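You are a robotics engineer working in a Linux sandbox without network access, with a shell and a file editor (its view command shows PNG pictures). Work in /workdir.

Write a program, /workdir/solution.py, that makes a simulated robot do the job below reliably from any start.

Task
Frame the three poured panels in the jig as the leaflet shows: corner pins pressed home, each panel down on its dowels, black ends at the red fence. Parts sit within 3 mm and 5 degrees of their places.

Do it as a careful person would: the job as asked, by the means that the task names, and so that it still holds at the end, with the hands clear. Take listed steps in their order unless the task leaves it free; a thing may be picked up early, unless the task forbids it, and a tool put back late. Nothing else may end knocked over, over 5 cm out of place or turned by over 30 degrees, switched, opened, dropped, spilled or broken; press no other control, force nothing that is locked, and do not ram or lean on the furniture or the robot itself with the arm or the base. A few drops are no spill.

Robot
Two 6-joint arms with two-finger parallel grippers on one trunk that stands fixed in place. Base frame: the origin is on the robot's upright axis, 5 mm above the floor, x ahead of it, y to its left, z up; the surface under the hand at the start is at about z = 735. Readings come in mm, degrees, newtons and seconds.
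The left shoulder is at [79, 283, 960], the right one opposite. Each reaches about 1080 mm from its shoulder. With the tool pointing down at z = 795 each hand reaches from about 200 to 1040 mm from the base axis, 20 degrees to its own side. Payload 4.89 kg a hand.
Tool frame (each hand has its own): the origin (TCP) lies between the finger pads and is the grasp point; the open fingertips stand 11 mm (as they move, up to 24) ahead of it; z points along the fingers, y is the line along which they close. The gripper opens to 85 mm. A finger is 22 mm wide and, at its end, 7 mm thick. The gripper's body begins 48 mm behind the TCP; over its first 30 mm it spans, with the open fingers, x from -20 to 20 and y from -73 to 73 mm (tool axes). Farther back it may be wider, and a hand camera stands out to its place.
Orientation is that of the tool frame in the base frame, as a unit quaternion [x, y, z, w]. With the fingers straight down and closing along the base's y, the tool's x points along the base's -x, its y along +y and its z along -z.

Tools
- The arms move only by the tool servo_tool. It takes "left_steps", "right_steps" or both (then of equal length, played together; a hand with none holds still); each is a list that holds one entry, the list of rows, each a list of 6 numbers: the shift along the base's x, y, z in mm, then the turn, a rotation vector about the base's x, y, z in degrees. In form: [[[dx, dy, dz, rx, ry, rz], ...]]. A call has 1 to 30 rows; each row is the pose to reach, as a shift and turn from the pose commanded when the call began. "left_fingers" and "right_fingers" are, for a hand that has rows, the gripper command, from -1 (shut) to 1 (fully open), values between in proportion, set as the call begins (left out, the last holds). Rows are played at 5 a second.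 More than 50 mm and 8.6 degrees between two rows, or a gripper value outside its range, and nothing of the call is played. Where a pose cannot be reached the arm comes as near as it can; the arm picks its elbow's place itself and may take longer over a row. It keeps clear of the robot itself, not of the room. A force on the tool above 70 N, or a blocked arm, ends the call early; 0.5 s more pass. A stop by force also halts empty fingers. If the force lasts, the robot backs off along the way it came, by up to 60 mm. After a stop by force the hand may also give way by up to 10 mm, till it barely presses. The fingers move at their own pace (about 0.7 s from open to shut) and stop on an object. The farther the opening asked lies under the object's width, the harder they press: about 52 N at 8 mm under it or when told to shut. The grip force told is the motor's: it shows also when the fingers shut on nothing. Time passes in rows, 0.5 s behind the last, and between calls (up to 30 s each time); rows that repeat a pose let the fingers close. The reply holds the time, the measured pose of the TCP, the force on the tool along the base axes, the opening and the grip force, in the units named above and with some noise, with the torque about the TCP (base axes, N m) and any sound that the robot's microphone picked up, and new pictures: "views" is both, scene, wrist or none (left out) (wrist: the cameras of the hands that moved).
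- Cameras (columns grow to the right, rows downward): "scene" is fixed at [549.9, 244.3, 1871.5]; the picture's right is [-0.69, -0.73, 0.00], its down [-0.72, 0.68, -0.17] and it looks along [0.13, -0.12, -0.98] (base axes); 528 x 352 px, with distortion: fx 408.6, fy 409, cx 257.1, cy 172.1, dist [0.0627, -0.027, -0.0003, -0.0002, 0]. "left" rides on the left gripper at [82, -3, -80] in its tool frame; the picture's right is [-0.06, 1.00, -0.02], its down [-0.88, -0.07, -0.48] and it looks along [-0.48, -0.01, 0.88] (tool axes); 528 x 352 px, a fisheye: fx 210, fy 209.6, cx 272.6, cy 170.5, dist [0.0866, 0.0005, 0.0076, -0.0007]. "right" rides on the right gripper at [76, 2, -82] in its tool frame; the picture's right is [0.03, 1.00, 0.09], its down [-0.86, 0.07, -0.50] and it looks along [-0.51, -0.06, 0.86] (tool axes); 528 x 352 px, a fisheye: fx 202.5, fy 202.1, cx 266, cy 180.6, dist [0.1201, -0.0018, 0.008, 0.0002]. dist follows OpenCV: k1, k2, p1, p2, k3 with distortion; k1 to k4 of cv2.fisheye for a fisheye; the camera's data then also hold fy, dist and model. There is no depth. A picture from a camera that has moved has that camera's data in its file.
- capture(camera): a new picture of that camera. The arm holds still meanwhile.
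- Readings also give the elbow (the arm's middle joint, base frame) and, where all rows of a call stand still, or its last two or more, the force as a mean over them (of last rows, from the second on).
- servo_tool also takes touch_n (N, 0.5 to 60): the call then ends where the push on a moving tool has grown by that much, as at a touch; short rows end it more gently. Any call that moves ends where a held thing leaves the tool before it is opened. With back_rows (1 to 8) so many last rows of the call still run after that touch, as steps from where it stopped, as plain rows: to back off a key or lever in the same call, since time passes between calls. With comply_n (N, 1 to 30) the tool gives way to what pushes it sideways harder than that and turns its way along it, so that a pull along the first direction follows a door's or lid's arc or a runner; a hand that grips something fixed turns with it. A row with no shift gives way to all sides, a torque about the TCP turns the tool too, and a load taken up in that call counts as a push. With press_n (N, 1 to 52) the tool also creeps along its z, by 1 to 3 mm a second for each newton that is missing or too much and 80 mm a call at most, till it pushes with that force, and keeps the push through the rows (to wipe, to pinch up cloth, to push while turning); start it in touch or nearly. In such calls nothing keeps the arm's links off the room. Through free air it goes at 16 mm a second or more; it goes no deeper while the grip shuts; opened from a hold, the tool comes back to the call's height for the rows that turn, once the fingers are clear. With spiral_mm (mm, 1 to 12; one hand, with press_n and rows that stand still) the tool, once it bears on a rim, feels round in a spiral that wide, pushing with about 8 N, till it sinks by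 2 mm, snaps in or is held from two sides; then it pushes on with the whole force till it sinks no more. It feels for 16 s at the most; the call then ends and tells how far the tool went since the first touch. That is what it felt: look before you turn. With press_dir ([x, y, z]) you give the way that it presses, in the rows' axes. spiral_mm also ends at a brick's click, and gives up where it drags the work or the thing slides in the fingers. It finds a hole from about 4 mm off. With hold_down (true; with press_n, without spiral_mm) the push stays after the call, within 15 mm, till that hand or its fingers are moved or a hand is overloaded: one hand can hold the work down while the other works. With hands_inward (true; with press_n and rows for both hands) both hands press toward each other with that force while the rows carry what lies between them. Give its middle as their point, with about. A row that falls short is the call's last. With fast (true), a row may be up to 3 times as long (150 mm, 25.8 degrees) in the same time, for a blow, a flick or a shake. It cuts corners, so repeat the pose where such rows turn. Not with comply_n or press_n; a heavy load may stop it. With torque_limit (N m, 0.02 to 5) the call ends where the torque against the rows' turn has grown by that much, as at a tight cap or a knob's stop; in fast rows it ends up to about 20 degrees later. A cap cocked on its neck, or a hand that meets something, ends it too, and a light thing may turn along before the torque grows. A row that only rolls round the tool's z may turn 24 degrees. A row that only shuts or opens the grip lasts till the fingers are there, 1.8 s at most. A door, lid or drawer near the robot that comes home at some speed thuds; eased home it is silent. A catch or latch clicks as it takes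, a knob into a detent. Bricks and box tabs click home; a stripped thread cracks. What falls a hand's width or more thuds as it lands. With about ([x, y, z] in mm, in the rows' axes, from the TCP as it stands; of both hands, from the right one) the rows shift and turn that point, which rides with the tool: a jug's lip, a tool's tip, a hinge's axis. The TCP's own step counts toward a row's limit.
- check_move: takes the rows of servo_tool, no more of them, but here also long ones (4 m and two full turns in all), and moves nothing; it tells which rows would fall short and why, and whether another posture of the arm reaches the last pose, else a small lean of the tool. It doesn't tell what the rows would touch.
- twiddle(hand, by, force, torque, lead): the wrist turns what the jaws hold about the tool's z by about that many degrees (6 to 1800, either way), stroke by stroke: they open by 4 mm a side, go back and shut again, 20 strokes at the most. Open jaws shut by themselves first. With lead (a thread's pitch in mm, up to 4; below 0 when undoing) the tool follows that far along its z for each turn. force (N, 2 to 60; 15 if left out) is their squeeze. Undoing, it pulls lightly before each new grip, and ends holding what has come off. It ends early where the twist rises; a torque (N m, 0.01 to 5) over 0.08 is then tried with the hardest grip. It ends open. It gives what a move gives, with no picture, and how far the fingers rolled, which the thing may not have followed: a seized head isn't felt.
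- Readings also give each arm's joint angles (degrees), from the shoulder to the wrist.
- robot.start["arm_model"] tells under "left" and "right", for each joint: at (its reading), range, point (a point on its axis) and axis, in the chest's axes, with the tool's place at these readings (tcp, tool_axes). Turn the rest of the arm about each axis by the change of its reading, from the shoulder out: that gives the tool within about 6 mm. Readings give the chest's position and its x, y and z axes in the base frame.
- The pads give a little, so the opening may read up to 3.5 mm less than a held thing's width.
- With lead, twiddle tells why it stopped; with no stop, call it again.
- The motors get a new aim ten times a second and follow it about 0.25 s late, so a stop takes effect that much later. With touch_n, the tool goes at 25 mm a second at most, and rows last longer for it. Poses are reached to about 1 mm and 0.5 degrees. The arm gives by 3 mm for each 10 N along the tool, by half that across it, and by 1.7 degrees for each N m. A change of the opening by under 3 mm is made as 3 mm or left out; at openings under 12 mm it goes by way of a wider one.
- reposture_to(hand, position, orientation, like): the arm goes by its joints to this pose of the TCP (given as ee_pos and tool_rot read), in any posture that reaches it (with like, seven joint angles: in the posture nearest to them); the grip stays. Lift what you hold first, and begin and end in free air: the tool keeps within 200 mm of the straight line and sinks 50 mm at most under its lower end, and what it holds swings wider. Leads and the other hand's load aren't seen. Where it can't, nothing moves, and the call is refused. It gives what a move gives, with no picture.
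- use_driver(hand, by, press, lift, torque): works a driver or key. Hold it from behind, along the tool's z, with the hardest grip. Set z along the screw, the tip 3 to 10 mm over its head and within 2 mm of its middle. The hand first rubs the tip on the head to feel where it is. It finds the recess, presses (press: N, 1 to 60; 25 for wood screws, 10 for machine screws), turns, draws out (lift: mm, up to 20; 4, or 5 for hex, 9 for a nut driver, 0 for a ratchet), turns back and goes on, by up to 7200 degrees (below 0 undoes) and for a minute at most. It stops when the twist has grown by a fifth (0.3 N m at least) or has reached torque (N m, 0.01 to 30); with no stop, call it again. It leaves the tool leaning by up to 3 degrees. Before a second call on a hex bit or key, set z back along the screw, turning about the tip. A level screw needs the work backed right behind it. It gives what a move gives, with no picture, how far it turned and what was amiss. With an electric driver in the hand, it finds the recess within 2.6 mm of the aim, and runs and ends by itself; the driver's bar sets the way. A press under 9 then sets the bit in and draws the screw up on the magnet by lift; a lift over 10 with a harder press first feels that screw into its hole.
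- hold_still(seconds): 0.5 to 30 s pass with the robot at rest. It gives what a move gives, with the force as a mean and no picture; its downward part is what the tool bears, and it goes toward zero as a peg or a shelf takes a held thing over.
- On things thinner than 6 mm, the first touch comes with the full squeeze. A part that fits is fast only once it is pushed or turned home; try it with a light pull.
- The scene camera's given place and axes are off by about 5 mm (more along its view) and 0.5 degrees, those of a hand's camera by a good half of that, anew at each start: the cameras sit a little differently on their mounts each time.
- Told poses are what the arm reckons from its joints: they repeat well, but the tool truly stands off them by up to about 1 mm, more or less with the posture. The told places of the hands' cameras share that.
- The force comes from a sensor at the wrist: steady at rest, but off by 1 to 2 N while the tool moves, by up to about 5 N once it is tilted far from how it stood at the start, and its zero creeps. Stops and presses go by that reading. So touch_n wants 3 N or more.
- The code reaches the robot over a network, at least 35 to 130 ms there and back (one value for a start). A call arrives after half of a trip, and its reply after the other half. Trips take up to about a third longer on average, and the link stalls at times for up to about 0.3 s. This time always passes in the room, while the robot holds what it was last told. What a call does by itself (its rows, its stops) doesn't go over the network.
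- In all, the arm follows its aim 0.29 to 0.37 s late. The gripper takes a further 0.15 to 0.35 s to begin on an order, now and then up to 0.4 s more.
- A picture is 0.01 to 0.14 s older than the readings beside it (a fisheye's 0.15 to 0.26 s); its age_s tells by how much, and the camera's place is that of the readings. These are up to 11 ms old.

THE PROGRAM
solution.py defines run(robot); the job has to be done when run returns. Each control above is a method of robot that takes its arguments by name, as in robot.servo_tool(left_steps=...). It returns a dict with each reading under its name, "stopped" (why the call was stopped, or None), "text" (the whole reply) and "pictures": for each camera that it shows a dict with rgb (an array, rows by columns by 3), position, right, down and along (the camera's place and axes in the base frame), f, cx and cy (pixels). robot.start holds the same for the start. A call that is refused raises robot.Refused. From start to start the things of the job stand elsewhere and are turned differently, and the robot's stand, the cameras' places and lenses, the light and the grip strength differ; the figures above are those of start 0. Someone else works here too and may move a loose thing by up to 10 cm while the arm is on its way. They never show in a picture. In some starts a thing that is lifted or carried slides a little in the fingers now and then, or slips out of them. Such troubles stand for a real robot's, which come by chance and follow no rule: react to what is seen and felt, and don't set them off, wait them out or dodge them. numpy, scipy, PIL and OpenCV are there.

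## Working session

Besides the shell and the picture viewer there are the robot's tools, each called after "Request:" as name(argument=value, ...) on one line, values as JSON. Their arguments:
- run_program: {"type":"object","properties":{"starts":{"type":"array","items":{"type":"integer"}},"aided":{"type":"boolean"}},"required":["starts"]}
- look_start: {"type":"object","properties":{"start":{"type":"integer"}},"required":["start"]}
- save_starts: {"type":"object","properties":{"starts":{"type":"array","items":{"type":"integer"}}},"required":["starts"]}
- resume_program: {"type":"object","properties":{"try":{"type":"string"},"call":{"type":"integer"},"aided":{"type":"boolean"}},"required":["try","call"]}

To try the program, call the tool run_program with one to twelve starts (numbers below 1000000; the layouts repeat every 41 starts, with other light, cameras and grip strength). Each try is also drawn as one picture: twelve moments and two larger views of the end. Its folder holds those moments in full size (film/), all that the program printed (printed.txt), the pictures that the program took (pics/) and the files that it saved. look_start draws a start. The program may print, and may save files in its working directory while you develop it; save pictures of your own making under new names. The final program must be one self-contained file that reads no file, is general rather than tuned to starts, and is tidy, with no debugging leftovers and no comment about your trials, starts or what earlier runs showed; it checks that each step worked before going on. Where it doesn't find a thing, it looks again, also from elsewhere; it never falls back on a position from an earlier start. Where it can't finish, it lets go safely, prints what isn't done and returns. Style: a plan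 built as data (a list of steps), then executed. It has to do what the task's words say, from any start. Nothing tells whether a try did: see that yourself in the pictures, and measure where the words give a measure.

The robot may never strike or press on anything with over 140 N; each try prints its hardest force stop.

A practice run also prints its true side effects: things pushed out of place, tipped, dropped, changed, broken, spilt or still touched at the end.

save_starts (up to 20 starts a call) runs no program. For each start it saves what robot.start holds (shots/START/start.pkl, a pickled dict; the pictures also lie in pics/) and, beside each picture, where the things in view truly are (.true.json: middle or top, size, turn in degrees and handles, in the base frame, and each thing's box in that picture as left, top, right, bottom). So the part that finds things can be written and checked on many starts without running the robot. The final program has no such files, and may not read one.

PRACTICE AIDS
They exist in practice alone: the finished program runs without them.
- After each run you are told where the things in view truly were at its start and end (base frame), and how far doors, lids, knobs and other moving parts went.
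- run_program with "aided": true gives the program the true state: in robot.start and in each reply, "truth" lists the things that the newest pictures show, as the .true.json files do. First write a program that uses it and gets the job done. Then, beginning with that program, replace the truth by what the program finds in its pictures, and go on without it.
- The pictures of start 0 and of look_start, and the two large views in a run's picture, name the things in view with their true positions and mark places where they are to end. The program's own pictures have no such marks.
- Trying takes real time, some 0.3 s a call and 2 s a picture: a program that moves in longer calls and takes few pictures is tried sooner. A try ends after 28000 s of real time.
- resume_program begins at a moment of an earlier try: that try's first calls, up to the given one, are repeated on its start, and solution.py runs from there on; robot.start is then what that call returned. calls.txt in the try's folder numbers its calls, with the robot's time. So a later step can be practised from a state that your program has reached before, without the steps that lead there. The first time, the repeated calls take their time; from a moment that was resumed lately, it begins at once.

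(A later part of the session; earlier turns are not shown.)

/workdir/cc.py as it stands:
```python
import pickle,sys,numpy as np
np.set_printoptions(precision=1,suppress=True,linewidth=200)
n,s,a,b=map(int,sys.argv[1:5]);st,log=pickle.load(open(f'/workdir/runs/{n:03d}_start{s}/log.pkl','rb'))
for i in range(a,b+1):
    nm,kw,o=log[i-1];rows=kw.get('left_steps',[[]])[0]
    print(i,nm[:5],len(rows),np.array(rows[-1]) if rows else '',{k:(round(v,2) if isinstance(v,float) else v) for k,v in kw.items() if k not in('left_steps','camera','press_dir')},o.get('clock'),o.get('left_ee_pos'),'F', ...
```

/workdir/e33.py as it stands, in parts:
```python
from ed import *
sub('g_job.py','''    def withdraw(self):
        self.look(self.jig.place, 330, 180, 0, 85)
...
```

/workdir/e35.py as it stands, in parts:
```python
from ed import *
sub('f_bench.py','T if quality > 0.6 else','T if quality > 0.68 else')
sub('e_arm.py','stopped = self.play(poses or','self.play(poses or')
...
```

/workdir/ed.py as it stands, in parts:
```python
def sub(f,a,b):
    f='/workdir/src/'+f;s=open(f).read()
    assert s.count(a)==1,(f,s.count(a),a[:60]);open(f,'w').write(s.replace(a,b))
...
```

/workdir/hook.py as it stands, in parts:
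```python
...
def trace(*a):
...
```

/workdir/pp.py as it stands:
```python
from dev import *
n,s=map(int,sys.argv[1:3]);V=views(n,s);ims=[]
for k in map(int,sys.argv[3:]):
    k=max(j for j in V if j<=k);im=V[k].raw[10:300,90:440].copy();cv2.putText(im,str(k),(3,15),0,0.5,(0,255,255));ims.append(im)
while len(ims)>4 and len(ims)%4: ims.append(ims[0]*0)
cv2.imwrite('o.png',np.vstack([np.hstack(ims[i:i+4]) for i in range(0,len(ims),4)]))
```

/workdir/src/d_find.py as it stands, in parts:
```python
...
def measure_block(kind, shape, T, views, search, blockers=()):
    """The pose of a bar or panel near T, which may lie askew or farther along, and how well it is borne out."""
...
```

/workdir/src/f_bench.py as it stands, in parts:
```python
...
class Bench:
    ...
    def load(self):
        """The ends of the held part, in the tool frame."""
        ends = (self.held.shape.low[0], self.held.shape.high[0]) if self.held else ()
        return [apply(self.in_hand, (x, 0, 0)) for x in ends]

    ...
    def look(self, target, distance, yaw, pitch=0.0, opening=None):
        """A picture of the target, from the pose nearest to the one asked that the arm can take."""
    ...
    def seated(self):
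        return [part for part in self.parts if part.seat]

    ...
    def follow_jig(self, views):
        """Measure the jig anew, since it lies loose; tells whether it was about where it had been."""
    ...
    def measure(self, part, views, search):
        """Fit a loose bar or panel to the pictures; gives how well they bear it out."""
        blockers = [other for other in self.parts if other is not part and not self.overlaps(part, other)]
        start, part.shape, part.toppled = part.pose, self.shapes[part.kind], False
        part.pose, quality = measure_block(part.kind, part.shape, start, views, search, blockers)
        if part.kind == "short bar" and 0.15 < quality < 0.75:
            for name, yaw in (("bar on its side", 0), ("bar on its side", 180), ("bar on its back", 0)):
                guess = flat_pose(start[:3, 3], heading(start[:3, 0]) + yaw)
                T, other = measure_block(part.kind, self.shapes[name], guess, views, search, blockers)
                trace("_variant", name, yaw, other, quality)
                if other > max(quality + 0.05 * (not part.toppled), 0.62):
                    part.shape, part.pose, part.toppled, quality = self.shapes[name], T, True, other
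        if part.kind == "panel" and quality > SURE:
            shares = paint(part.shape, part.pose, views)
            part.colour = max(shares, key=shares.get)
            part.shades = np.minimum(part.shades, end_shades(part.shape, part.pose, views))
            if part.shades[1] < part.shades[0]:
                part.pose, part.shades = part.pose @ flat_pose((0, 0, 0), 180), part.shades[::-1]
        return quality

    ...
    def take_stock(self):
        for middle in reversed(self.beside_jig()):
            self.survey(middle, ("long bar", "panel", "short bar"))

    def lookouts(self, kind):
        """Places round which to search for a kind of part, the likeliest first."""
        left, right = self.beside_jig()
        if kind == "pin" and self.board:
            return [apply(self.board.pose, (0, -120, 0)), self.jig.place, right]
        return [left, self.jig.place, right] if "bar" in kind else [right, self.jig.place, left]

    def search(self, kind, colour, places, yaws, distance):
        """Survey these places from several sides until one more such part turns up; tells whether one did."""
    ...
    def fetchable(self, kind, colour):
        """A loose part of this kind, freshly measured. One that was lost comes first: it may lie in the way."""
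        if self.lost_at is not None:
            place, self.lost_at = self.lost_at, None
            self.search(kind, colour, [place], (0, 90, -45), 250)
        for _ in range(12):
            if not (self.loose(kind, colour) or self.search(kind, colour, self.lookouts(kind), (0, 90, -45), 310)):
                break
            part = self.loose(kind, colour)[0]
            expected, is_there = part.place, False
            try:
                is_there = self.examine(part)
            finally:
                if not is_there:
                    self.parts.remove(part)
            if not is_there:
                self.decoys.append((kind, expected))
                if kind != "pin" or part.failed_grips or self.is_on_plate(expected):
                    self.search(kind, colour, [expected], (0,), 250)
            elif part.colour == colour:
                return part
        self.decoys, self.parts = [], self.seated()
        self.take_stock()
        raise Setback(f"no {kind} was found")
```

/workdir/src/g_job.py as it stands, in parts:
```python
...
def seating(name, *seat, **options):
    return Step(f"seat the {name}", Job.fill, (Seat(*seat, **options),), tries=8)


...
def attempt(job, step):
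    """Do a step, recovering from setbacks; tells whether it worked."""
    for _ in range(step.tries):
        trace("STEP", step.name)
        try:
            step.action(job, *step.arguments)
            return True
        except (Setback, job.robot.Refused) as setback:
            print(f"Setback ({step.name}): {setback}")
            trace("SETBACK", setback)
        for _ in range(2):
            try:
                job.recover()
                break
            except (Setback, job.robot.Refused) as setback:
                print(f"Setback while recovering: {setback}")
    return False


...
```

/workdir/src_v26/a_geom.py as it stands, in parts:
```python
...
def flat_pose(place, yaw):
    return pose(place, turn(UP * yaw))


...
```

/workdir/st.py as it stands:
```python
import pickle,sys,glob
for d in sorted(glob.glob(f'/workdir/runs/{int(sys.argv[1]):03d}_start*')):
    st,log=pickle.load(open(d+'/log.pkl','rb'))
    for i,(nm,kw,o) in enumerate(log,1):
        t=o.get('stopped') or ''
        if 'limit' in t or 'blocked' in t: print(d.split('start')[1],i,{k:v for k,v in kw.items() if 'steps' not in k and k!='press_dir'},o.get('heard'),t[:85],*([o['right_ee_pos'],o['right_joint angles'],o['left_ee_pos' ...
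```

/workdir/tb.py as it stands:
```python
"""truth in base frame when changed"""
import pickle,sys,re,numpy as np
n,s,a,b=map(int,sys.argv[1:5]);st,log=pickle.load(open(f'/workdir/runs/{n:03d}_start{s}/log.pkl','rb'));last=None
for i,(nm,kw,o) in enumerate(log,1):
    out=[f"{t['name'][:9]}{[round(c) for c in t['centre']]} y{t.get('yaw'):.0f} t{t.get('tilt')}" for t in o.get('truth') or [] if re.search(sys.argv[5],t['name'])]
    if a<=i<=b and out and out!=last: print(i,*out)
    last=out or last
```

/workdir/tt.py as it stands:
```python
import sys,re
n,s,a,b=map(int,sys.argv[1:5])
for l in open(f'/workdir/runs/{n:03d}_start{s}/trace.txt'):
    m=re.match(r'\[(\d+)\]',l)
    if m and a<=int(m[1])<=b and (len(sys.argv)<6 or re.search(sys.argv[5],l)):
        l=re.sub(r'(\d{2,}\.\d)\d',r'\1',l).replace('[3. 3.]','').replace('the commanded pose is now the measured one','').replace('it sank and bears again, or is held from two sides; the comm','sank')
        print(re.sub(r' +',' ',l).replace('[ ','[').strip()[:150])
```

```bash
cd /workdir && python - <<'E'
from ed import *
sub('f_bench.py','''        if part.kind == "short bar" and 0.15 < quality < 0.75:
''','''        if part.kind == "long bar" and quality > 0.3:       # its wall looks the same either way round
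            ways = (part.pose, part.pose @ flat_pose((0, 2 * part.shape.holes[0, 1], 0), 180))
            as_is, turned = (measure_block(part.kind, part.shape, way, views, 2) for way in ways)
            trace("_turned", as_is[1], turned[1])
            if turned[1] > as_is[1]:
                part.pose, quality = measure_block(part.kind, part.shape, turned[0], views, 2, blockers)
        if part.kind == "short bar" and 0.15 < quality < 0.75:
''')
sub('f_bench.py','''    def lookouts(self, kind):
''','''    def start_afresh(self):
        """Forget what was believed about the loose parts, and look for them anew, also on the jig."""
        self.decoys, self.parts, self.lost_at = [], self.seated(), self.jig.place
        self.follow_jig([self.look(self.jig.place, 300, self.facing, 0, 85)])
        self.take_stock()

    def lookouts(self, kind):
''')
sub('f_bench.py','''        self.decoys, self.parts = [], self.seated()
        self.take_stock()
        raise''','''        self.start_afresh()
        raise''')
sub('g_job.py','tries=8)','tries=12)')
sub('g_job.py','''    """Do a step, recovering from setbacks; tells whether it worked."""
    for _ in range(step.tries):
        trace("STEP", step.name)
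        try:
''','''    """Do a step, recovering from setbacks and looking afresh if they persist; tells whether it worked."""
    for failures in range(step.tries):
        trace("STEP", step.name)
        try:
            if failures == 6:
                job.start_afresh()
''')
E
python final.py && sh build.sh; python tt.py 31 4929 125 200 'lowered|slid|spiral|in hand|jig|SETB|inspected' | cut -c1-100 | head -24
```

```text
UNUSED outline {'pixel'}
ONCE fails; ONCE run; 1791 lines
[132] jig [-0.06 -1.98 0.3 -0.18 0. 0. ] 0.857 0.81
[132] in hand [-0.18 0.73 0.09 -0.31 0.03 -0.01] [0.44] 0.362
[134] lowered 10.02 [2.75 -1.86 -9.74 0.12 1.03 0.16]
[136] slid 5.572
[139] press 10 {'spiral_mm': 3} [575.8 347.6 789.3] 8.4 snaps 0
[139] spiralled 4.272
[144] jig [0.58 1.33 0.46 -0.66 0. 0. ] 0.843 0.803
[144] in hand [-3.8 -0. -0. -0.01 0. -0. ] [0.33] 0.369
[146] lowered 10.01 [1.93 -2.9 -9.89 -0.2 0.47 0.11]
[148] slid 5.071
[151] press 10 {'spiral_mm': 3} [573.9 344. 788.9] 8.4 snaps 0
[151] spiralled 3.871
[153] SETBACK the short bar does not go into its seat
[173] jig [4.58 0.74 1.19 -0.92 0. 0. ] 0.656 0.74
[173] in hand [-0.17 0.54 0.13 -0.2 0.05 -0.01] [0.48] 0.197
[175] lowered 5.644 [0.7 -1.62 -5.61 0.23 -0.08 -0.21]
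[177] slid 1.444
[187] jig [-0.03 0.58 1.14 0. 0. 0. ] 0.647 0.461
[187] inspected [-0.02 0.19 0.76 0.2 -0.28 -0.6 ] [0.79, 0.5, 0.56, 0.6, 0.33, 0.24]
```

Request:
run_program(starts=[4946,5330,5331,5333,5337,5340,5344,5347,5349,5350,5351,5352], aided=true)

```text
start 4946: the program ran to its end; ended at 804 s after 510 calls; force stops 0; side effects: none; picture: runs/032_start4946/film.png
truly, at the start (base frame, mm): framing jig middle [646.0, 57.0, 751.0], turned -130.0 degrees; long frame bar middle [838.0, 282.0, 757.0], turned 140.0 degrees; short frame bar middle [929.0, 359.0, 757.0], turned 137.0 degrees; long frame bar middle [793.0, 216.0, 757.0], turned 138.0 degrees; short frame bar middle [882.0, 325.0, 757.0], turned 137.0 degrees; pink poured panel middle [433.0, -303.0, 757.0], turned 55.0 degrees; purple poured panel middle [554.0, -180.0, 757.0], turned -126.0 degrees; teal poured panel middle [485.0, -234.0, 757.0], turned 69.0 degrees; corner pin middle [446.0, -29.0, 755.0], turned 163.0 degrees; corner pin middle [414.0, -126.0, 755.0], turned 13.0 degrees; corner pin middle [332.0, -134.0, 751.0], turned 166.0 degrees; corner pin middle [285.0, -229.0, 755.0], turned -105.0 degrees; panel board middle [471.0, -212.0, 755.0], turned -129.0 degrees; frame bar board middle [846.0, 295.0, 745.0], turned -130.0 degrees; yellow towel middle [666.0, -421.0, 766.0], its own corners [[613.0, -329.0, 763.0], [598.0, -447.0, 743.0], [753.0, -470.0, 743.0], [659.0, -331.0, 743.0]], 19% lying open; framing leaflet middle [903.0, -203.0, 867.0], turned -135.0 degrees
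truly, at the end (base frame, mm): framing jig middle [642.0, 61.0, 751.0], turned -129.0 degrees; long frame bar middle [703.0, 10.0, 764.0], turned 51.0 degrees; short frame bar middle [559.0, -39.0, 764.0], turned -39.0 degrees; long frame bar middle [580.0, 111.0, 764.0], turned -129.0 degrees; short frame bar middle [724.0, 161.0, 764.0], turned 141.0 degrees; pink poured panel middle [688.0, 117.0, 771.0], turned -129.0 degrees; purple poured panel middle [642.0, 61.0, 771.0], turned -130.0 degrees; teal poured panel middle [595.0, 4.0, 771.0], turned -129.0 degrees; corner pin middle [650.0, 221.0, 769.0], turned 73.0 degrees; corner pin middle [797.0, 101.0, 769.0], turned 103.0 degrees; corner pin middle [486.0, 21.0, 769.0], turned -148.0 degrees; corner pin middle [633.0, -100.0, 769.0], turned 122.0 degrees; framing leaflet middle [903.0, -203.0, 867.0], turned -135.0 degrees; frame bar board middle [846.0, 295.0, 745.0], turned -130.0 degrees; panel board middle [471.0, -212.0, 755.0], turned -129.0 degrees
Setback (seat the near left pin): stopped in row 5 (left hand): the held thing left the tool; the commanded pose is now the measured one
Setback (seat the far left pin): stopped in row 21 (left hand): the held thing left the tool; the commanded pose is now the measured one
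Setback (seat the right panel): the fingers met something beside the panel
Done: the frame is pinned and the three panels are seated.

start 5330: the program ran to its end; ended at 702 s after 418 calls; force stops 0; side effects: none; picture: runs/032_start5330/film.png
truly, at the start (base frame, mm): framing jig middle [729.0, 86.0, 744.0], turned -118.0 degrees; long frame bar middle [951.0, 317.0, 750.0], turned 136.0 degrees; short frame bar middle [1000.0, 442.0, 750.0], turned -35.0 degrees; long frame bar middle [896.0, 268.0, 750.0], turned 138.0 degrees; short frame bar middle [993.0, 371.0, 750.0], turned 135.0 degrees; teal poured panel middle [494.0, -275.0, 749.0], turned -124.0 degrees; pink poured panel middle [549.0, -221.0, 749.0], turned -129.0 degrees; purple poured panel middle [624.0, -151.0, 749.0], turned -113.0 degrees; corner pin middle [537.0, -92.0, 747.0], turned -107.0 degrees; corner pin middle [478.0, 9.0, 741.0], turned 95.0 degrees; corner pin middle [431.0, -200.0, 747.0], turned 32.0 degrees; corner pin middle [363.0, -131.0, 741.0], turned -78.0 degrees; panel board middle [542.0, -201.0, 747.0], turned -124.0 degrees; frame bar board middle [962.0, 338.0, 738.0], turned -129.0 degrees
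truly, at the end (base frame, mm): framing jig middle [724.0, 92.0, 744.0], turned -116.0 degrees; long frame bar middle [790.0, 60.0, 755.0], turned 64.0 degrees; short frame bar middle [671.0, -15.0, 755.0], turned 154.0 degrees; long frame bar middle [658.0, 125.0, 755.0], turned -116.0 degrees; short frame bar middle [778.0, 200.0, 755.0], turned -26.0 degrees; teal poured panel middle [754.0, 154.0, 762.0], turned -116.0 degrees; pink poured panel middle [724.0, 93.0, 762.0], turned -116.0 degrees; purple poured panel middle [694.0, 32.0, 762.0], turned -116.0 degrees; corner pin middle [698.0, 239.0, 760.0], turned -173.0 degrees; corner pin middle [856.0, 161.0, 760.0], turned 123.0 degrees; corner pin middle [592.0, 24.0, 760.0], turned 170.0 degrees; corner pin middle [750.0, -54.0, 760.0], turned 157.0 degrees; framing leaflet middle [979.0, -147.0, 868.0], turned -127.0 degrees; frame bar board middle [962.0, 338.0, 738.0], turned -129.0 degrees
Done: the frame is pinned and the three panels are seated.

start 5331: the program ran to its end; ended at 735 s after 441 calls; force stops 0; side effects: none; picture: runs/032_start5331/film.png
truly, at the start (base frame, mm): framing jig middle [724.0, 9.0, 741.0], turned -133.0 degrees; long frame bar middle [923.0, 221.0, 747.0], turned 134.0 degrees; short frame bar middle [999.0, 292.0, 747.0], turned 136.0 degrees; long frame bar middle [842.0, 195.0, 747.0], turned -46.0 degrees; short frame bar middle [974.0, 249.0, 747.0], turned 133.0 degrees; teal poured panel middle [481.0, -320.0, 746.0], turned -135.0 degrees; pink poured panel middle [603.0, -197.0, 746.0], turned -124.0 degrees; purple poured panel middle [558.0, -258.0, 746.0], turned -120.0 degrees; corner pin middle [534.0, -75.0, 744.0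], turned 29.0 degrees; corner pin middle [461.0, -175.0, 744.0], turned 130.0 degrees; corner pin middle [342.0, -135.0, 738.0], turned 52.0 degrees; corner pin middle [413.0, -239.0, 744.0], turned -61.0 degrees; panel board middle [530.0, -228.0, 744.0], turned -127.0 degrees; yellow towel middle [687.0, -468.0, 756.0], its own corners [[644.0, -372.0, 753.0], [616.0, -487.0, 732.0], [768.0, -527.0, 732.0], [690.0, -378.0, 732.0]], 19% lying open
truly, at the end (base frame, mm): framing jig middle [726.0, 10.0, 741.0], turned -131.0 degrees; long frame bar middle [783.0, -39.0, 752.0], turned 49.0 degrees; short frame bar middle [645.0, -83.0, 752.0], turned -41.0 degrees; long frame bar middle [669.0, 60.0, 752.0], turned -131.0 degrees; short frame bar middle [806.0, 103.0, 752.0], turned -41.0 degrees; teal poured panel middle [772.0, 62.0, 759.0], turned -131.0 degrees; pink poured panel middle [727.0, 10.0, 759.0], turned -131.0 degrees; purple poured panel middle [681.0, -42.0, 759.0], turned -131.0 degrees; corner pin middle [739.0, 162.0, 757.0], turned -105.0 degrees; corner pin middle [875.0, 44.0, 757.0], turned 151.0 degrees; corner pin middle [713.0, -142.0, 757.0], turned 94.0 degrees; corner pin middle [577.0, -23.0, 757.0], turned -153.0 degrees; framing leaflet middle [983.0, -238.0, 856.0], turned -139.0 degrees; frame bar board middle [932.0, 230.0, 735.0], turned -136.0 degrees; panel board middle [530.0, -228.0, 744.0], turned -127.0 degrees; teal t-shirt middle [1177.0, 75.0, 763.0], its own corners (two of the hem, then the upper outer ends) [[1118.0, 128.0, 733.0], [1175.0, 84.0, 733.0], [1143.0, -29.0, 733.0], [1193.0, 169.0, 733.0]], the middle of its top edge [1221.0, 1.0, 737.0], 20% lying open
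Done: the frame is pinned and the three panels are seated.

start 5333: the program ran to its end; ended at 3181 s after 2435 calls; force stops 0; side effects: frame pin1 on the floor; picture: runs/032_start5333/film.png
truly, at the start (base frame, mm): framing jig middle [749.0, 21.0, 759.0], turned -130.0 degrees; long frame bar middle [933.0, 256.0, 764.0], turned 139.0 degrees; short frame bar middle [1030.0, 351.0, 764.0], turned 146.0 degrees; long frame bar middle [869.0, 200.0, 764.0], turned 139.0 degrees; short frame bar middle [979.0, 300.0, 764.0], turned 133.0 degrees; purple poured panel middle [606.0, -162.0, 765.0], turned 57.0 degrees; pink poured panel middle [582.0, -255.0, 765.0], turned -132.0 degrees; teal poured panel middle [511.0, -321.0, 765.0], turned 68.0 degrees; corner pin middle [495.0, -110.0, 762.0], turned 158.0 degrees; corner pin middle [403.0, -118.0, 762.0], turned -144.0 degrees; corner pin middle [464.0, -198.0, 762.0], turned -85.0 degrees; corner pin middle [388.0, -286.0, 762.0], turned -145.0 degrees; panel board middle [528.0, -222.0, 762.0], turned -125.0 degrees; frame bar board middle [941.0, 276.0, 752.0], turned -132.0 degrees; yellow towel middle [741.0, -467.0, 773.0], its own corners [[692.0, -374.0, 771.0], [673.0, -491.0, 750.0], [827.0, -519.0, 750.0], [738.0, -377.0, 750.0]], 19% lying open
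truly, at the end (base frame, mm): framing jig middle [746.0, 22.0, 759.0], turned -130.0 degrees; long frame bar middle [809.0, -30.0, 772.0], turned 50.0 degrees; short frame bar middle [661.0, -80.0, 772.0], turned -40.0 degrees; long frame bar middle [684.0, 74.0, 772.0], turned -130.0 degrees; short frame bar middle [832.0, 124.0, 772.0], turned -40.0 degrees; purple poured panel middle [606.0, -162.0, 765.0], turned 57.0 degrees; pink poured panel middle [582.0, -255.0, 765.0], turned -132.0 degrees; teal poured panel middle [511.0, -321.0, 765.0], turned 68.0 degrees; corner pin middle [757.0, 187.0, 777.0], turned -133.0 degrees; corner pin middle [908.0, 61.0, 777.0], turned 144.0 degrees; corner pin middle [586.0, -18.0, 777.0], turned 174.0 degrees; framing leaflet middle [998.0, -208.0, 874.0], turned -119.0 degrees; frame bar board middle [941.0, 276.0, 752.0], turned -132.0 degrees; panel board middle [528.0, -222.0, 762.0], turned -125.0 degrees
Setback (seat the far right pin): no pin was found
Setback (seat the far right pin): no pin was found
Setback (seat the far right pin): no pin was found
Setback (seat the far right pin): no pin was found
Setback (seat the far right pin): no pin was found
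Setback (seat the far right pin): no pin was found
Setback (seat the far right pin): no pin was found
Setback (seat the far right pin): no pin was found
Setback (seat the far right pin): no pin was found
Setback (seat the far right pin): no pin was found
Setback (seat the far right pin): no pin was found
Setback (seat the far right pin): no pin was found
Not done: seat the far right pin; seat the left panel; seat the middle panel; seat the right panel; check the panels; withdraw the hand

start 5337: the program ran to its end; ended at 693 s after 421 calls; force stops 0; side effects: none; picture: runs/032_start5337/film.png
truly, at the start (base frame, mm): framing jig middle [708.0, 154.0, 743.0], turned -48.0 degrees; long frame bar middle [915.0, 377.0, 749.0], turned 131.0 degrees; short frame bar middle [1032.0, 437.0, 749.0], turned 136.0 degrees; long frame bar middle [866.0, 314.0, 749.0], turned 136.0 degrees; short frame bar middle [985.0, 423.0, 749.0], turned 135.0 degrees; purple poured panel middle [621.0, -62.0, 749.0], turned -133.0 degrees; pink poured panel middle [581.0, -165.0, 749.0], turned -146.0 degrees; teal poured panel middle [475.0, -242.0, 749.0], turned -156.0 degrees; corner pin middle [555.0, 21.0, 747.0], turned -97.0 degrees; corner pin middle [465.0, 75.0, 739.0], turned -99.0 degrees; corner pin middle [441.0, -49.0, 747.0], turned -171.0 degrees; corner pin middle [306.0, -68.0, 739.0], turned -39.0 degrees; panel board middle [523.0, -106.0, 747.0], turned -136.0 degrees; yellow towel middle [702.0, -357.0, 758.0], its own corners [[656.0, -262.0, 756.0], [633.0, -379.0, 735.0], [786.0, -412.0, 735.0], [702.0, -267.0, 735.0]], 19% lying open
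truly, at the end (base frame, mm): framing jig middle [710.0, 153.0, 743.0], turned -48.0 degrees; long frame bar middle [769.0, 206.0, 756.0], turned 132.0 degrees; short frame bar middle [797.0, 57.0, 756.0], turned 42.0 degrees; long frame bar middle [651.0, 100.0, 756.0], turned -48.0 degrees; short frame bar middle [623.0, 249.0, 756.0], turned 42.0 degrees; purple poured panel middle [661.0, 207.0, 763.0], turned -48.0 degrees; pink poured panel middle [710.0, 153.0, 763.0], turned -48.0 degrees; teal poured panel middle [759.0, 98.0, 763.0], turned -48.0 degrees; corner pin middle [553.0, 185.0, 761.0], turned -130.0 degrees; corner pin middle [694.0, 313.0, 761.0], turned -128.0 degrees; corner pin middle [727.0, -7.0, 761.0], turned 130.0 degrees; corner pin middle [868.0, 121.0, 761.0], turned -173.0 degrees; frame bar board middle [932.0, 378.0, 737.0], turned -136.0 degrees; framing leaflet middle [983.0, -129.0, 872.0], turned -129.0 degrees; panel board middle [523.0, -106.0, 747.0], turned -136.0 degrees
Done: the frame is pinned and the three panels are seated.

start 5340: the program ran to its end; ended at 715 s after 419 calls; force stops 0; side effects: none; picture: runs/032_start5340/film.png
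truly, at the start (base frame, mm): framing jig middle [611.0, 447.0, 754.0], turned -112.0 degrees; long frame bar middle [646.0, 763.0, 761.0], turned -179.0 degrees; short frame bar middle [666.0, 908.0, 761.0], turned 175.0 degrees; long frame bar middle [644.0, 694.0, 761.0], turned -177.0 degrees; short frame bar middle [643.0, 836.0, 761.0], turned -170.0 degrees; teal poured panel middle [644.0, 200.0, 760.0], turned -102.0 degrees; pink poured panel middle [687.0, 122.0, 760.0], turned -88.0 degrees; purple poured panel middle [690.0, 34.0, 760.0], turned -93.0 degrees; corner pin middle [521.0, 226.0, 766.0], turned 83.0 degrees; corner pin middle [414.0, 189.0, 752.0], turned -8.0 degrees; corner pin middle [596.0, 154.0, 757.0], turned -21.0 degrees; corner pin middle [529.0, 27.0, 757.0], turned 169.0 degrees; panel board middle [624.0, 126.0, 757.0], turned -97.0 degrees; frame bar board middle [633.0, 789.0, 749.0], turned -94.0 degrees
truly, at the end (base frame, mm): framing jig middle [610.0, 448.0, 754.0], turned -112.0 degrees; long frame bar middle [677.0, 421.0, 766.0], turned 68.0 degrees; short frame bar middle [566.0, 338.0, 766.0], turned 158.0 degrees; long frame bar middle [542.0, 475.0, 766.0], turned -112.0 degrees; short frame bar middle [654.0, 558.0, 766.0], turned 158.0 degrees; teal poured panel middle [635.0, 510.0, 772.0], turned -112.0 degrees; pink poured panel middle [610.0, 448.0, 772.0], turned -112.0 degrees; purple poured panel middle [585.0, 386.0, 772.0], turned -112.0 degrees; corner pin middle [573.0, 590.0, 770.0], turned -149.0 degrees; corner pin middle [646.0, 306.0, 770.0], turned 73.0 degrees; corner pin middle [735.0, 525.0, 770.0], turned -124.0 degrees; corner pin middle [485.0, 371.0, 770.0], turned -93.0 degrees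; framing leaflet middle [944.0, 423.0, 886.0], turned -95.0 degrees; panel board middle [624.0, 126.0, 757.0], turned -97.0 degrees; frame bar board middle [633.0, 789.0, 749.0], turned -94.0 degrees
Setback (seat the near right pin): the pin is not square between the fingers
Done: the frame is pinned and the three panels are seated.

start 5344: the program ran to its end; ended at 1307 s after 809 calls; force stops 0; side effects: none; picture: runs/032_start5344/film.png
truly, at the start (base frame, mm): framing jig middle [735.0, 49.0, 744.0], turned -52.0 degrees; long frame bar middle [964.0, 245.0, 750.0], turned 128.0 degrees; short frame bar middle [1051.0, 329.0, 750.0], turned 128.0 degrees; long frame bar middle [887.0, 213.0, 750.0], turned -50.0 degrees; short frame bar middle [1003.0, 304.0, 750.0], turned 126.0 degrees; purple poured panel middle [476.0, -275.0, 750.0], turned -128.0 degrees; pink poured panel middle [622.0, -162.0, 750.0], turned 48.0 degrees; teal poured panel middle [590.0, -252.0, 750.0], turned -115.0 degrees; corner pin middle [563.0, -50.0, 741.0], turned -166.0 degrees; corner pin middle [476.0, -163.0, 748.0], turned -159.0 degrees; corner pin middle [395.0, -60.0, 741.0], turned -80.0 degrees; corner pin middle [374.0, -106.0, 741.0], turned 58.0 degrees; panel board middle [538.0, -208.0, 748.0], turned -129.0 degrees; yellow towel middle [703.0, -429.0, 760.0], its own corners [[662.0, -332.0, 757.0], [632.0, -447.0, 736.0], [783.0, -489.0, 736.0], [708.0, -339.0, 736.0]], 19% lying open
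truly, at the end (base frame, mm): framing jig middle [761.0, -80.0, 744.0], turned -48.0 degrees; long frame bar middle [816.0, -30.0, 756.0], turned 132.0 degrees; short frame bar middle [736.0, -27.0, 756.0], turned 128.0 degrees; long frame bar middle [764.0, -135.0, 761.0], turned -30.0 degrees; short frame bar middle [863.0, -197.0, 744.0], turned 42.0 degrees; purple poured panel middle [471.0, -278.0, 750.0], turned -130.0 degrees; pink poured panel middle [620.0, -169.0, 750.0], turned 46.0 degrees; teal poured panel middle [586.0, -259.0, 750.0], turned -116.0 degrees; corner pin middle [666.0, -75.0, 759.0], turned -109.0 degrees; corner pin middle [758.0, -98.0, 758.0], turned 44.0 degrees; corner pin middle [735.0, 63.0, 757.0], turned 40.0 degrees; corner pin middle [737.0, 44.0, 760.0], turned -28.0 degrees; framing leaflet middle [1022.0, -191.0, 863.0], turned -136.0 degrees; panel board middle [535.0, -213.0, 748.0], turned -131.0 degrees; frame bar board middle [959.0, 272.0, 738.0], turned -142.0 degrees
Setback (seat the far long bar): stopped in row 10 (left hand): the held thing left the tool; the commanded pose is now the measured one
Setback (seat the left short bar): the fingers met something beside the short bar
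Setback (seat the right short bar): stopped in row 13 (left hand): the held thing left the tool; the commanded pose is now the measured one
Setback (seat the near left pin): stopped in row 13 (left hand): the held thing left the tool; the commanded pose is now the measured one
Setback (seat the near left pin): the fingers met something beside the pin
Setback (seat the near left pin): the fingers met something beside the pin
Setback (seat the near left pin): the fingers met something beside the pin
Setback (seat the near left pin): the fingers met something beside the pin
Setback (seat the near left pin): the pin is not in its hole
Setback (seat the far left pin): the arm fell short
Setback (seat the far left pin): the fingers met something beside the pin
Setback (seat the far left pin): the fingers met something beside the pin
Setback (seat the far left pin): stopped in row 5 (left hand): the held thing left the tool; the commanded pose is now the measured one
Setback (seat the far left pin): the pin is not down in its seat
Setback (seat the far left pin): the pin is not square between the fingers
Setback (seat the far left pin): the fingers met something beside the pin
Setback (seat the far left pin): the fingers met something beside the pin
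Setback (seat the far left pin): the fingers met something beside the pin
Setback (seat the far left pin): the fingers met something beside the pin
Setback (seat the far left pin): the pin is not square between the fingers
Setback (seat the far left pin): the fingers met something beside the pin
Not done: seat the far left pin; seat the near right pin; seat the far right pin; seat the left panel; seat the middle panel; seat the right panel; check the panels; withdraw the hand

start 5347: the program ran to its end; ended at 740 s after 423 calls; force stops 0; side effects: none; picture: runs/032_start5347/film.png
truly, at the start (base frame, mm): framing jig middle [737.0, 105.0, 747.0], turned -144.0 degrees; long frame bar middle [951.0, 360.0, 753.0], turned 144.0 degrees; short frame bar middle [1075.0, 427.0, 753.0], turned 141.0 degrees; long frame bar middle [905.0, 305.0, 753.0], turned 142.0 degrees; short frame bar middle [1020.0, 399.0, 753.0], turned 149.0 degrees; teal poured panel middle [530.0, -119.0, 753.0], turned 41.0 degrees; pink poured panel middle [604.0, -75.0, 753.0], turned -126.0 degrees; purple poured panel middle [528.0, -242.0, 753.0], turned 66.0 degrees; corner pin middle [532.0, 95.0, 745.0], turned -1.0 degrees; corner pin middle [479.0, 65.0, 745.0], turned -19.0 degrees; corner pin middle [424.0, -12.0, 745.0], turned -66.0 degrees; corner pin middle [423.0, -196.0, 750.0], turned 68.0 degrees; panel board middle [549.0, -147.0, 750.0], turned -119.0 degrees; yellow towel middle [743.0, -365.0, 763.0], its own corners [[697.0, -270.0, 760.0], [674.0, -387.0, 739.0], [827.0, -419.0, 739.0], [743.0, -275.0, 739.0]], 19% lying open
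truly, at the end (base frame, mm): framing jig middle [736.0, 106.0, 747.0], turned -144.0 degrees; long frame bar middle [779.0, 48.0, 758.0], turned 36.0 degrees; short frame bar middle [643.0, 37.0, 758.0], turned -54.0 degrees; long frame bar middle [694.0, 163.0, 758.0], turned -144.0 degrees; short frame bar middle [830.0, 175.0, 758.0], turned -54.0 degrees; teal poured panel middle [789.0, 145.0, 765.0], turned -143.0 degrees; pink poured panel middle [737.0, 105.0, 765.0], turned -144.0 degrees; purple poured panel middle [684.0, 67.0, 765.0], turned -144.0 degrees; corner pin middle [779.0, 243.0, 763.0], turned -153.0 degrees; corner pin middle [881.0, 106.0, 763.0], turned 154.0 degrees; corner pin middle [592.0, 105.0, 763.0], turned -111.0 degrees; corner pin middle [694.0, -32.0, 763.0], turned -138.0 degrees; framing leaflet middle [1032.0, -125.0, 875.0], turned -125.0 degrees; frame bar board middle [974.0, 366.0, 742.0], turned -133.0 degrees; panel board middle [549.0, -147.0, 750.0], turned -119.0 degrees
Done: the frame is pinned and the three panels are seated.

start 5349: the program ran to its end; ended at 742 s after 484 calls; force stops 0; side effects: none; picture: runs/032_start5349/film.png
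truly, at the start (base frame, mm): framing jig middle [697.0, 5.0, 743.0], turned -119.0 degrees; long frame bar middle [876.0, 259.0, 749.0], turned 132.0 degrees; short frame bar middle [1009.0, 320.0, 749.0], turned -41.0 degrees; long frame bar middle [837.0, 204.0, 749.0], turned 132.0 degrees; short frame bar middle [950.0, 294.0, 749.0], turned 130.0 degrees; pink poured panel middle [450.0, -349.0, 749.0], turned 45.0 degrees; purple poured panel middle [499.0, -304.0, 749.0], turned -135.0 degrees; teal poured panel middle [545.0, -229.0, 749.0], turned -118.0 degrees; corner pin middle [427.0, -47.0, 740.0], turned 100.0 degrees; corner pin middle [362.0, -103.0, 740.0], turned 61.0 degrees; corner pin middle [380.0, -184.0, 755.0], turned 125.0 degrees; corner pin middle [335.0, -138.0, 740.0], turned -74.0 degrees; panel board middle [490.0, -268.0, 746.0], turned -135.0 degrees; yellow towel middle [690.0, -464.0, 758.0], its own corners [[640.0, -371.0, 756.0], [621.0, -489.0, 735.0], [776.0, -516.0, 735.0], [686.0, -374.0, 735.0]], 19% lying open; framing leaflet middle [913.0, -203.0, 864.0], turned -132.0 degrees; frame bar board middle [908.0, 266.0, 737.0], turned -138.0 degrees
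truly, at the end (base frame, mm): framing jig middle [698.0, 5.0, 743.0], turned -119.0 degrees; long frame bar middle [765.0, -33.0, 755.0], turned 61.0 degrees; short frame bar middle [637.0, -103.0, 755.0], turned 150.0 degrees; long frame bar middle [632.0, 43.0, 755.0], turned -119.0 degrees; short frame bar middle [760.0, 113.0, 755.0], turned -30.0 degrees; pink poured panel middle [732.0, 66.0, 762.0], turned -120.0 degrees; purple poured panel middle [698.0, 5.0, 762.0], turned -120.0 degrees; teal poured panel middle [664.0, -56.0, 762.0], turned -120.0 degrees; corner pin middle [680.0, 159.0, 760.0], turned -116.0 degrees; corner pin middle [839.0, 68.0, 760.0], turned 156.0 degrees; corner pin middle [717.0, -149.0, 760.0], turned -57.0 degrees; corner pin middle [558.0, -59.0, 760.0], turned -165.0 degrees; framing leaflet middle [913.0, -203.0, 864.0], turned -132.0 degrees; frame bar board middle [908.0, 266.0, 737.0], turned -138.0 degrees; teal t-shirt middle [1136.0, 116.0, 766.0], its own corners (two of the hem, then the upper outer ends) [[1073.0, 164.0, 735.0], [1134.0, 124.0, 735.0], [1110.0, 9.0, 735.0], [1144.0, 210.0, 735.0]], the middle of its top edge [1185.0, 45.0, 739.0], 20% lying open
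Setback (seat the near right pin): the pin is not square between the fingers
Setback (seat the left panel): the fingers met something beside the panel
Done: the frame is pinned and the three panels are seated.

start 5350: the program ran to its end; ended at 813 s after 500 calls; force stops 0; side effects: none; picture: runs/032_start5350/film.png
truly, at the start (base frame, mm): framing jig middle [755.0, -42.0, 748.0], turned 146.0 degrees; long frame bar middle [927.0, 212.0, 754.0], turned 133.0 degrees; short frame bar middle [1010.0, 280.0, 754.0], turned 140.0 degrees; long frame bar middle [868.0, 139.0, 754.0], turned 139.0 degrees; short frame bar middle [993.0, 235.0, 754.0], turned 137.0 degrees; teal poured panel middle [589.0, -203.0, 754.0], turned 38.0 degrees; pink poured panel middle [434.0, -383.0, 748.0], turned 48.0 degrees; purple poured panel middle [542.0, -279.0, 754.0], turned 62.0 degrees; corner pin middle [555.0, -97.0, 747.0], turned 133.0 degrees; corner pin middle [459.0, -188.0, 751.0], turned -54.0 degrees; corner pin middle [340.0, -196.0, 746.0], turned -76.0 degrees; corner pin middle [414.0, -251.0, 751.0], turned -32.0 degrees; yellow towel middle [703.0, -512.0, 764.0], its own corners [[658.0, -416.0, 761.0], [633.0, -533.0, 740.0], [786.0, -568.0, 740.0], [704.0, -422.0, 740.0]], 19% lying open; panel board middle [528.0, -247.0, 751.0], turned -129.0 degrees; framing leaflet middle [941.0, -276.0, 863.0], turned -140.0 degrees
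truly, at the end (base frame, mm): framing jig middle [755.0, -41.0, 748.0], turned 147.0 degrees; long frame bar middle [715.0, -102.0, 760.0], turned -33.0 degrees; short frame bar middle [655.0, 24.0, 759.0], turned 57.0 degrees; long frame bar middle [795.0, 20.0, 760.0], turned 147.0 degrees; short frame bar middle [855.0, -106.0, 760.0], turned -123.0 degrees; teal poured panel middle [811.0, -78.0, 766.0], turned 147.0 degrees; pink poured panel middle [755.0, -41.0, 766.0], turned 147.0 degrees; purple poured panel middle [699.0, -4.0, 766.0], turned 147.0 degrees; corner pin middle [902.0, -33.0, 764.0], turned 28.0 degrees; corner pin middle [807.0, -179.0, 764.0], turned 105.0 degrees; corner pin middle [608.0, -49.0, 764.0], turned -153.0 degrees; corner pin middle [703.0, 97.0, 764.0], turned -133.0 degrees; framing leaflet middle [941.0, -276.0, 863.0], turned -140.0 degrees; frame bar board middle [933.0, 206.0, 742.0], turned -130.0 degrees; panel board middle [528.0, -247.0, 751.0], turned -129.0 degrees
Done: the frame is pinned and the three panels are seated.

start 5351: the program ran to its end; ended at 715 s after 405 calls; force stops 0; side effects: none; picture: runs/032_start5351/film.png
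truly, at the start (base frame, mm): framing jig middle [453.0, 432.0, 740.0], turned -11.0 degrees; long frame bar middle [495.0, 717.0, 746.0], turned -179.0 degrees; short frame bar middle [465.0, 853.0, 746.0], turned 11.0 degrees; long frame bar middle [502.0, 639.0, 746.0], turned -179.0 degrees; short frame bar middle [532.0, 790.0, 746.0], turned -175.0 degrees; purple poured panel middle [521.0, 173.0, 746.0], turned -103.0 degrees; pink poured panel middle [567.0, -2.0, 746.0], turned -74.0 degrees; teal poured panel middle [584.0, 91.0, 746.0], turned -91.0 degrees; corner pin middle [306.0, 203.0, 738.0], turned -73.0 degrees; corner pin middle [462.0, 124.0, 743.0], turned -98.0 degrees; corner pin middle [311.0, 83.0, 738.0], turned -157.0 degrees; corner pin middle [395.0, 20.0, 751.0], turned 8.0 degrees; panel board middle [516.0, 93.0, 743.0], turned -96.0 degrees; frame bar board middle [505.0, 734.0, 735.0], turned -92.0 degrees; yellow towel middle [777.0, 35.0, 756.0], its own corners [[680.0, 77.0, 753.0], [737.0, -27.0, 732.0], [876.0, 46.0, 732.0], [719.0, 103.0, 732.0]], 19% lying open; framing leaflet middle [848.0, 399.0, 869.0], turned -98.0 degrees
truly, at the end (base frame, mm): framing jig middle [457.0, 436.0, 740.0], turned -11.0 degrees; long frame bar middle [470.0, 506.0, 751.0], turned 169.0 degrees; short frame bar middle [572.0, 414.0, 751.0], turned 79.0 degrees; long frame bar middle [444.0, 365.0, 751.0], turned -11.0 degrees; short frame bar middle [342.0, 457.0, 751.0], turned -101.0 degrees; purple poured panel middle [393.0, 448.0, 758.0], turned -11.0 degrees; pink poured panel middle [457.0, 435.0, 758.0], turned -10.0 degrees; teal poured panel middle [522.0, 423.0, 758.0], turned -11.0 degrees; corner pin middle [327.0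, 373.0, 756.0], turned -96.0 degrees; corner pin middle [358.0, 542.0, 756.0], turned -37.0 degrees; corner pin middle [556.0, 329.0, 756.0], turned -116.0 degrees; corner pin middle [588.0, 498.0, 756.0], turned 58.0 degrees; framing leaflet middle [848.0, 399.0, 869.0], turned -98.0 degrees; frame bar board middle [505.0, 734.0, 735.0], turned -92.0 degrees; panel board middle [516.0, 93.0, 743.0], turned -96.0 degrees
Done: the frame is pinned and the three panels are seated.

start 5352: the program ran to its end; ended at 874 s after 506 calls; force stops 0; side effects: none; picture: runs/032_start5352/film.png
truly, at the start (base frame, mm): framing jig middle [668.0, 7.0, 755.0], turned -50.0 degrees; long frame bar middle [883.0, 241.0, 762.0], turned 146.0 degrees; short frame bar middle [961.0, 323.0, 762.0], turned 134.0 degrees; long frame bar middle [828.0, 167.0, 762.0], turned -50.0 degrees; short frame bar middle [948.0, 267.0, 762.0], turned 140.0 degrees; pink poured panel middle [401.0, -388.0, 760.0], turned 149.0 degrees; purple poured panel middle [541.0, -242.0, 761.0], turned 42.0 degrees; teal poured panel middle [510.0, -334.0, 761.0], turned 59.0 degrees; corner pin middle [486.0, -76.0, 752.0], turned -55.0 degrees; corner pin middle [407.0, -226.0, 759.0], turned -163.0 degrees; corner pin middle [414.0, -245.0, 759.0], turned 45.0 degrees; corner pin middle [340.0, -296.0, 759.0], turned -65.0 degrees; panel board middle [482.0, -277.0, 759.0], turned -135.0 degrees; yellow towel middle [646.0, -487.0, 771.0], its own corners [[600.0, -392.0, 769.0], [576.0, -508.0, 748.0], [730.0, -542.0, 748.0], [646.0, -397.0, 748.0]], 19% lying open
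truly, at the end (base frame, mm): framing jig middle [667.0, 10.0, 755.0], turned -50.0 degrees; long frame bar middle [721.0, 56.0, 767.0], turned 131.0 degrees; short frame bar middle [742.0, -80.0, 767.0], turned 40.0 degrees; long frame bar middle [612.0, -37.0, 767.0], turned -50.0 degrees; short frame bar middle [591.0, 98.0, 767.0], turned 40.0 degrees; pink poured panel middle [624.0, 59.0, 773.0], turned -50.0 degrees; purple poured panel middle [667.0, 9.0, 773.0], turned -50.0 degrees; teal poured panel middle [710.0, -40.0, 773.0], turned -50.0 degrees; corner pin middle [526.0, 43.0, 771.0], turned -130.0 degrees; corner pin middle [808.0, -24.0, 771.0], turned 90.0 degrees; corner pin middle [656.0, 154.0, 771.0], turned -150.0 degrees; corner pin middle [677.0, -135.0, 771.0], turned 105.0 degrees; framing leaflet middle [933.0, -246.0, 872.0], turned -135.0 degrees; frame bar board middle [896.0, 235.0, 750.0], turned -130.0 degrees; teal t-shirt middle [1117.0, 74.0, 779.0], its own corners (two of the hem, then the upper outer ends) [[1056.0, 124.0, 748.0], [1114.0, 82.0, 748.0], [1086.0, -32.0, 748.0], [1129.0, 168.0, 748.0]], the middle of its top edge [1163.0, 1.0, 752.0], 20% lying open
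Setback (seat the long bar at the fence): stopped in row 16 (left hand): the held thing left the tool; the commanded pose is now the measured one
Setback (seat the left short bar): stopped in row 6 (left hand): the held thing left the tool; the commanded pose is now the measured one
Setback (seat the far left pin): the fingers met something beside the pin
Done: the frame is pinned and the three panels are seated.
```

```bash
cd /workdir && python ok.py 32 | cut -c1-150; python st.py 32 | cut -c1-150
```

```text
4946 OK  11 worst 1.7 t 804 calls 510 pink purple teal  
5330 OK  11 worst 1.5 t 702 calls 418 teal pink purple  
5331 OK  11 worst 1.4 t 735 calls 441 teal pink purple  
5333 BAD 7 worst 1.6 t 3181 calls 2435  Not done: seat the far right pin; seat the left panel; seat 
5337 OK  11 worst 1.1 t 692 calls 421 purple pink teal  
5340 OK  11 worst 1.0 t 715 calls 419 teal pink purple  
5344 BAD 9 worst 266.2 t 1307 calls 809 pink [('short frame bar', [-56.0, 17.0, 21.0], 0), ('long frame bar', [43.0, -35.0, 26.0], 3), ('short frame b
5347 OK  11 worst 2.1 t 740 calls 423 teal pink purple  
5349 OK  11 worst 1.9 t 742 calls 484 pink purple teal  
5350 OK  11 worst 0.7 t 813 calls 500 teal pink purple  
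5351 OK  11 worst 1.8 t 714 calls 405 purple pink teal  
5352 OK  11 worst 1.9 t 874 calls 506 pink purple teal  
```

```bash
cd /workdir && cat > tp.py <<'E'
"""track a true thing from a place: print when it moves > thr"""
import pickle,sys,re,numpy as np
n,s=map(int,sys.argv[1:3]);name=sys.argv[3];p=np.array(eval(sys.argv[4]),float);thr=float(sys.argv[5]);q=p
st,log=pickle.load(open(f'/workdir/runs/{n:03d}_start{s}/log.pkl','rb'));k=0;last=0
for i,(nm,kw,o) in enumerate(log,1):
    ts=[t for t in o.get('truth') or [] if re.search(name,t['name']) and np.linalg.norm(t['centre'][:2]-q)<float(sys.argv[6])]
    if not ts: continue
    t=min(ts,key=lambda t:np.linalg.norm(t['centre'][:2]-q));q=np.array(t['centre'][:2]);last=i
    if np.linalg.norm(q-p)>thr and k<14: print(i,o.get('clock'),t['centre'],t['yaw'],t['tilt'],'tool',o.get('left_ee_pos'),o.get('left_force'));p=q;k+=1
print('last seen',last,[(i,o['heard']) for i,(_,_,o) in enumerate(log,1) if o.get('heard')][:12])
E
python tp.py 32 5333 corner 403,-118 4 70; python tp.py 32 5344 jig 735,49 5 300; python tt.py 32 5333 150 330 'found pin|examined pin|STEP|touched|gripped' | cut -c1-70 | head -36
```

```text
175 300.9 [362.0, -82.0, 670.0] 140.0 98 tool [501.4, -112.7, 779.1] [0.7, -0.5, 1.3]
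last seen 175 [(176, 'thud, thud'), (208, 'snap'), (252, 'snap'), (301, 'snap')]
58 119.8 [729.0, 49.0, 744.0] -50.0 0 tool [690.0, -43.3, 781.7] [-0.9, 0.3, 1.0]
333 547.6 [747.0, 68.0, 744.0] -50.0 0 tool [730.5, 36.6, 786.6] [-0.2, 0.8, 1.0]
671 1086.1 [761.0, -80.0, 744.0] -48.0 0 tool [738.6, 54.9, 793.7] [-0.2, -2.6, 7.5]
last seen 809 []
[160] STEP seat the near left pin
[166] found pin [391.8 -281.2 760.3 0. 0. 0. ] True False
[166] found pin [407.8 -115.2 760.3 0. 0. 0. ] True False
[166] found pin [463.8 -193.2 760.3 0. 0. 0. ] True False
[166] found pin [499.8 -113.2 760.3 0. 0. 0. ] True False
[172] examined pin [502.5 -112.8 760.3 157.5 -8. 0. ] 0.866
[175] touched -0.999
[177] gripped 13.6 13.92
[188] examined pin [745.7 13.1 765.8 -115. 0. 0. ] 0.772
[191] touched -1.273
[193] gripped 14.0 13.92
[209] STEP seat the far left pin
[215] examined pin [461.6 -190.3 760.3 -85. -6. 0. ] 0.842
[218] touched -0.799
[220] gripped 13.6 13.92
[231] examined pin [741.9 15.5 765.4 -115. -2. 0. ] 0.764
[234] touched -1.147
[236] gripped 13.6 13.92
[253] STEP seat the near right pin
[259] examined pin [407.7 -118.3 725.8 30. 0. 0. ] 0.002
[265] examined pin [393.5 -279.3 761.8 -145. 4. 0. ] 0.832
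[268] touched -0.799
[270] gripped 13.6 13.92
[281] examined pin [743.3 15.3 765.6 -110. 0. 0. ] 0.745
[284] touched -0.711
[286] gripped 13.6 13.92
[302] STEP seat the far right pin
[308] found pin [595.7 -4.22 760.3 0. 0. 0. ] True False
[317] examined pin [585.2 -17.2 785.0 0. 90. 0. ] 0.793
[329] found pin [738.5 -143.6 772.3 0. 0. 0. ] True False
```

```bash
cd /workdir && python tb.py 32 5333 160 177 'corner|panel board' | cut -c1-230; python cc.py 32 5333 174 176 | cut -c1-200; python tt.py 32 5333 172 172 | cut -c1-100; python pp.py 32 5333 166 169 172
```

```text
175 corner pi[496, -109, 762] y68 t90 corner pi[362, -82, 670] y140 t98 corner pi[462, -199, 762] y-175 t90 corner pi[387, -285, 762] y124 t90 panel boa[528, -222, 762] y-125 t0
176 corner pi[496, -109, 762] y69 t90 corner pi[645, 233, 50] y124 t175 corner pi[462, -199, 762] y-175 t90 corner pi[387, -285, 762] y125 t90 panel boa[528, -222, 762] y-125 t0
177 corner pi[495, -110, 762] y68 t90 corner pi[585, 331, 16] y6 t90 corner pi[462, -199, 762] y-175 t90 corner pi[387, -285, 762] y125 t90 panel boa[528, -222, 762] y-125 t0
174 servo 11 [-51.4  65.4 -33.2 -12.5 -17.1  27.8] {'left_fingers': -0.48} 297.9 [502.1, -112.8, 802.2] F [0.5, -0.2, 0.7] M [0.03, 0.07, 0.02] 21.6   
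175 servo 11 [ -0.2   0.1 -26.   -0.    0.   -0.1] {'touch_n': 3.5} 300.9 [501.4, -112.7, 779.1] F [0.7, -0.5, 1.3] M [0.06, 0.11, 0.01] 21.6  stopped in row 11 (left hand): the force on the tool chan
176 servo 1 [ 0.  0.  1. -0.  0.  0.] {} 301.8 [501.3, -112.9, 780.1] F [0.7, 0.2, 1.1] M [-0.03, 0.11, 0.0] 21.6 thud, thud  
[172] examined pin [502.5 -112.8 760.3 157.5 -8. 0. ] 0.866
[172] board [527.8 -221.3 748.3 -125.2 -0. -0. ] 0.818 [0.82]
[172] pick pin [1. 0. 18.5 0. 0. 180. ] 100 Falsebash: 10360 Killed                     python pp.py 32 5333 166 169 172
```

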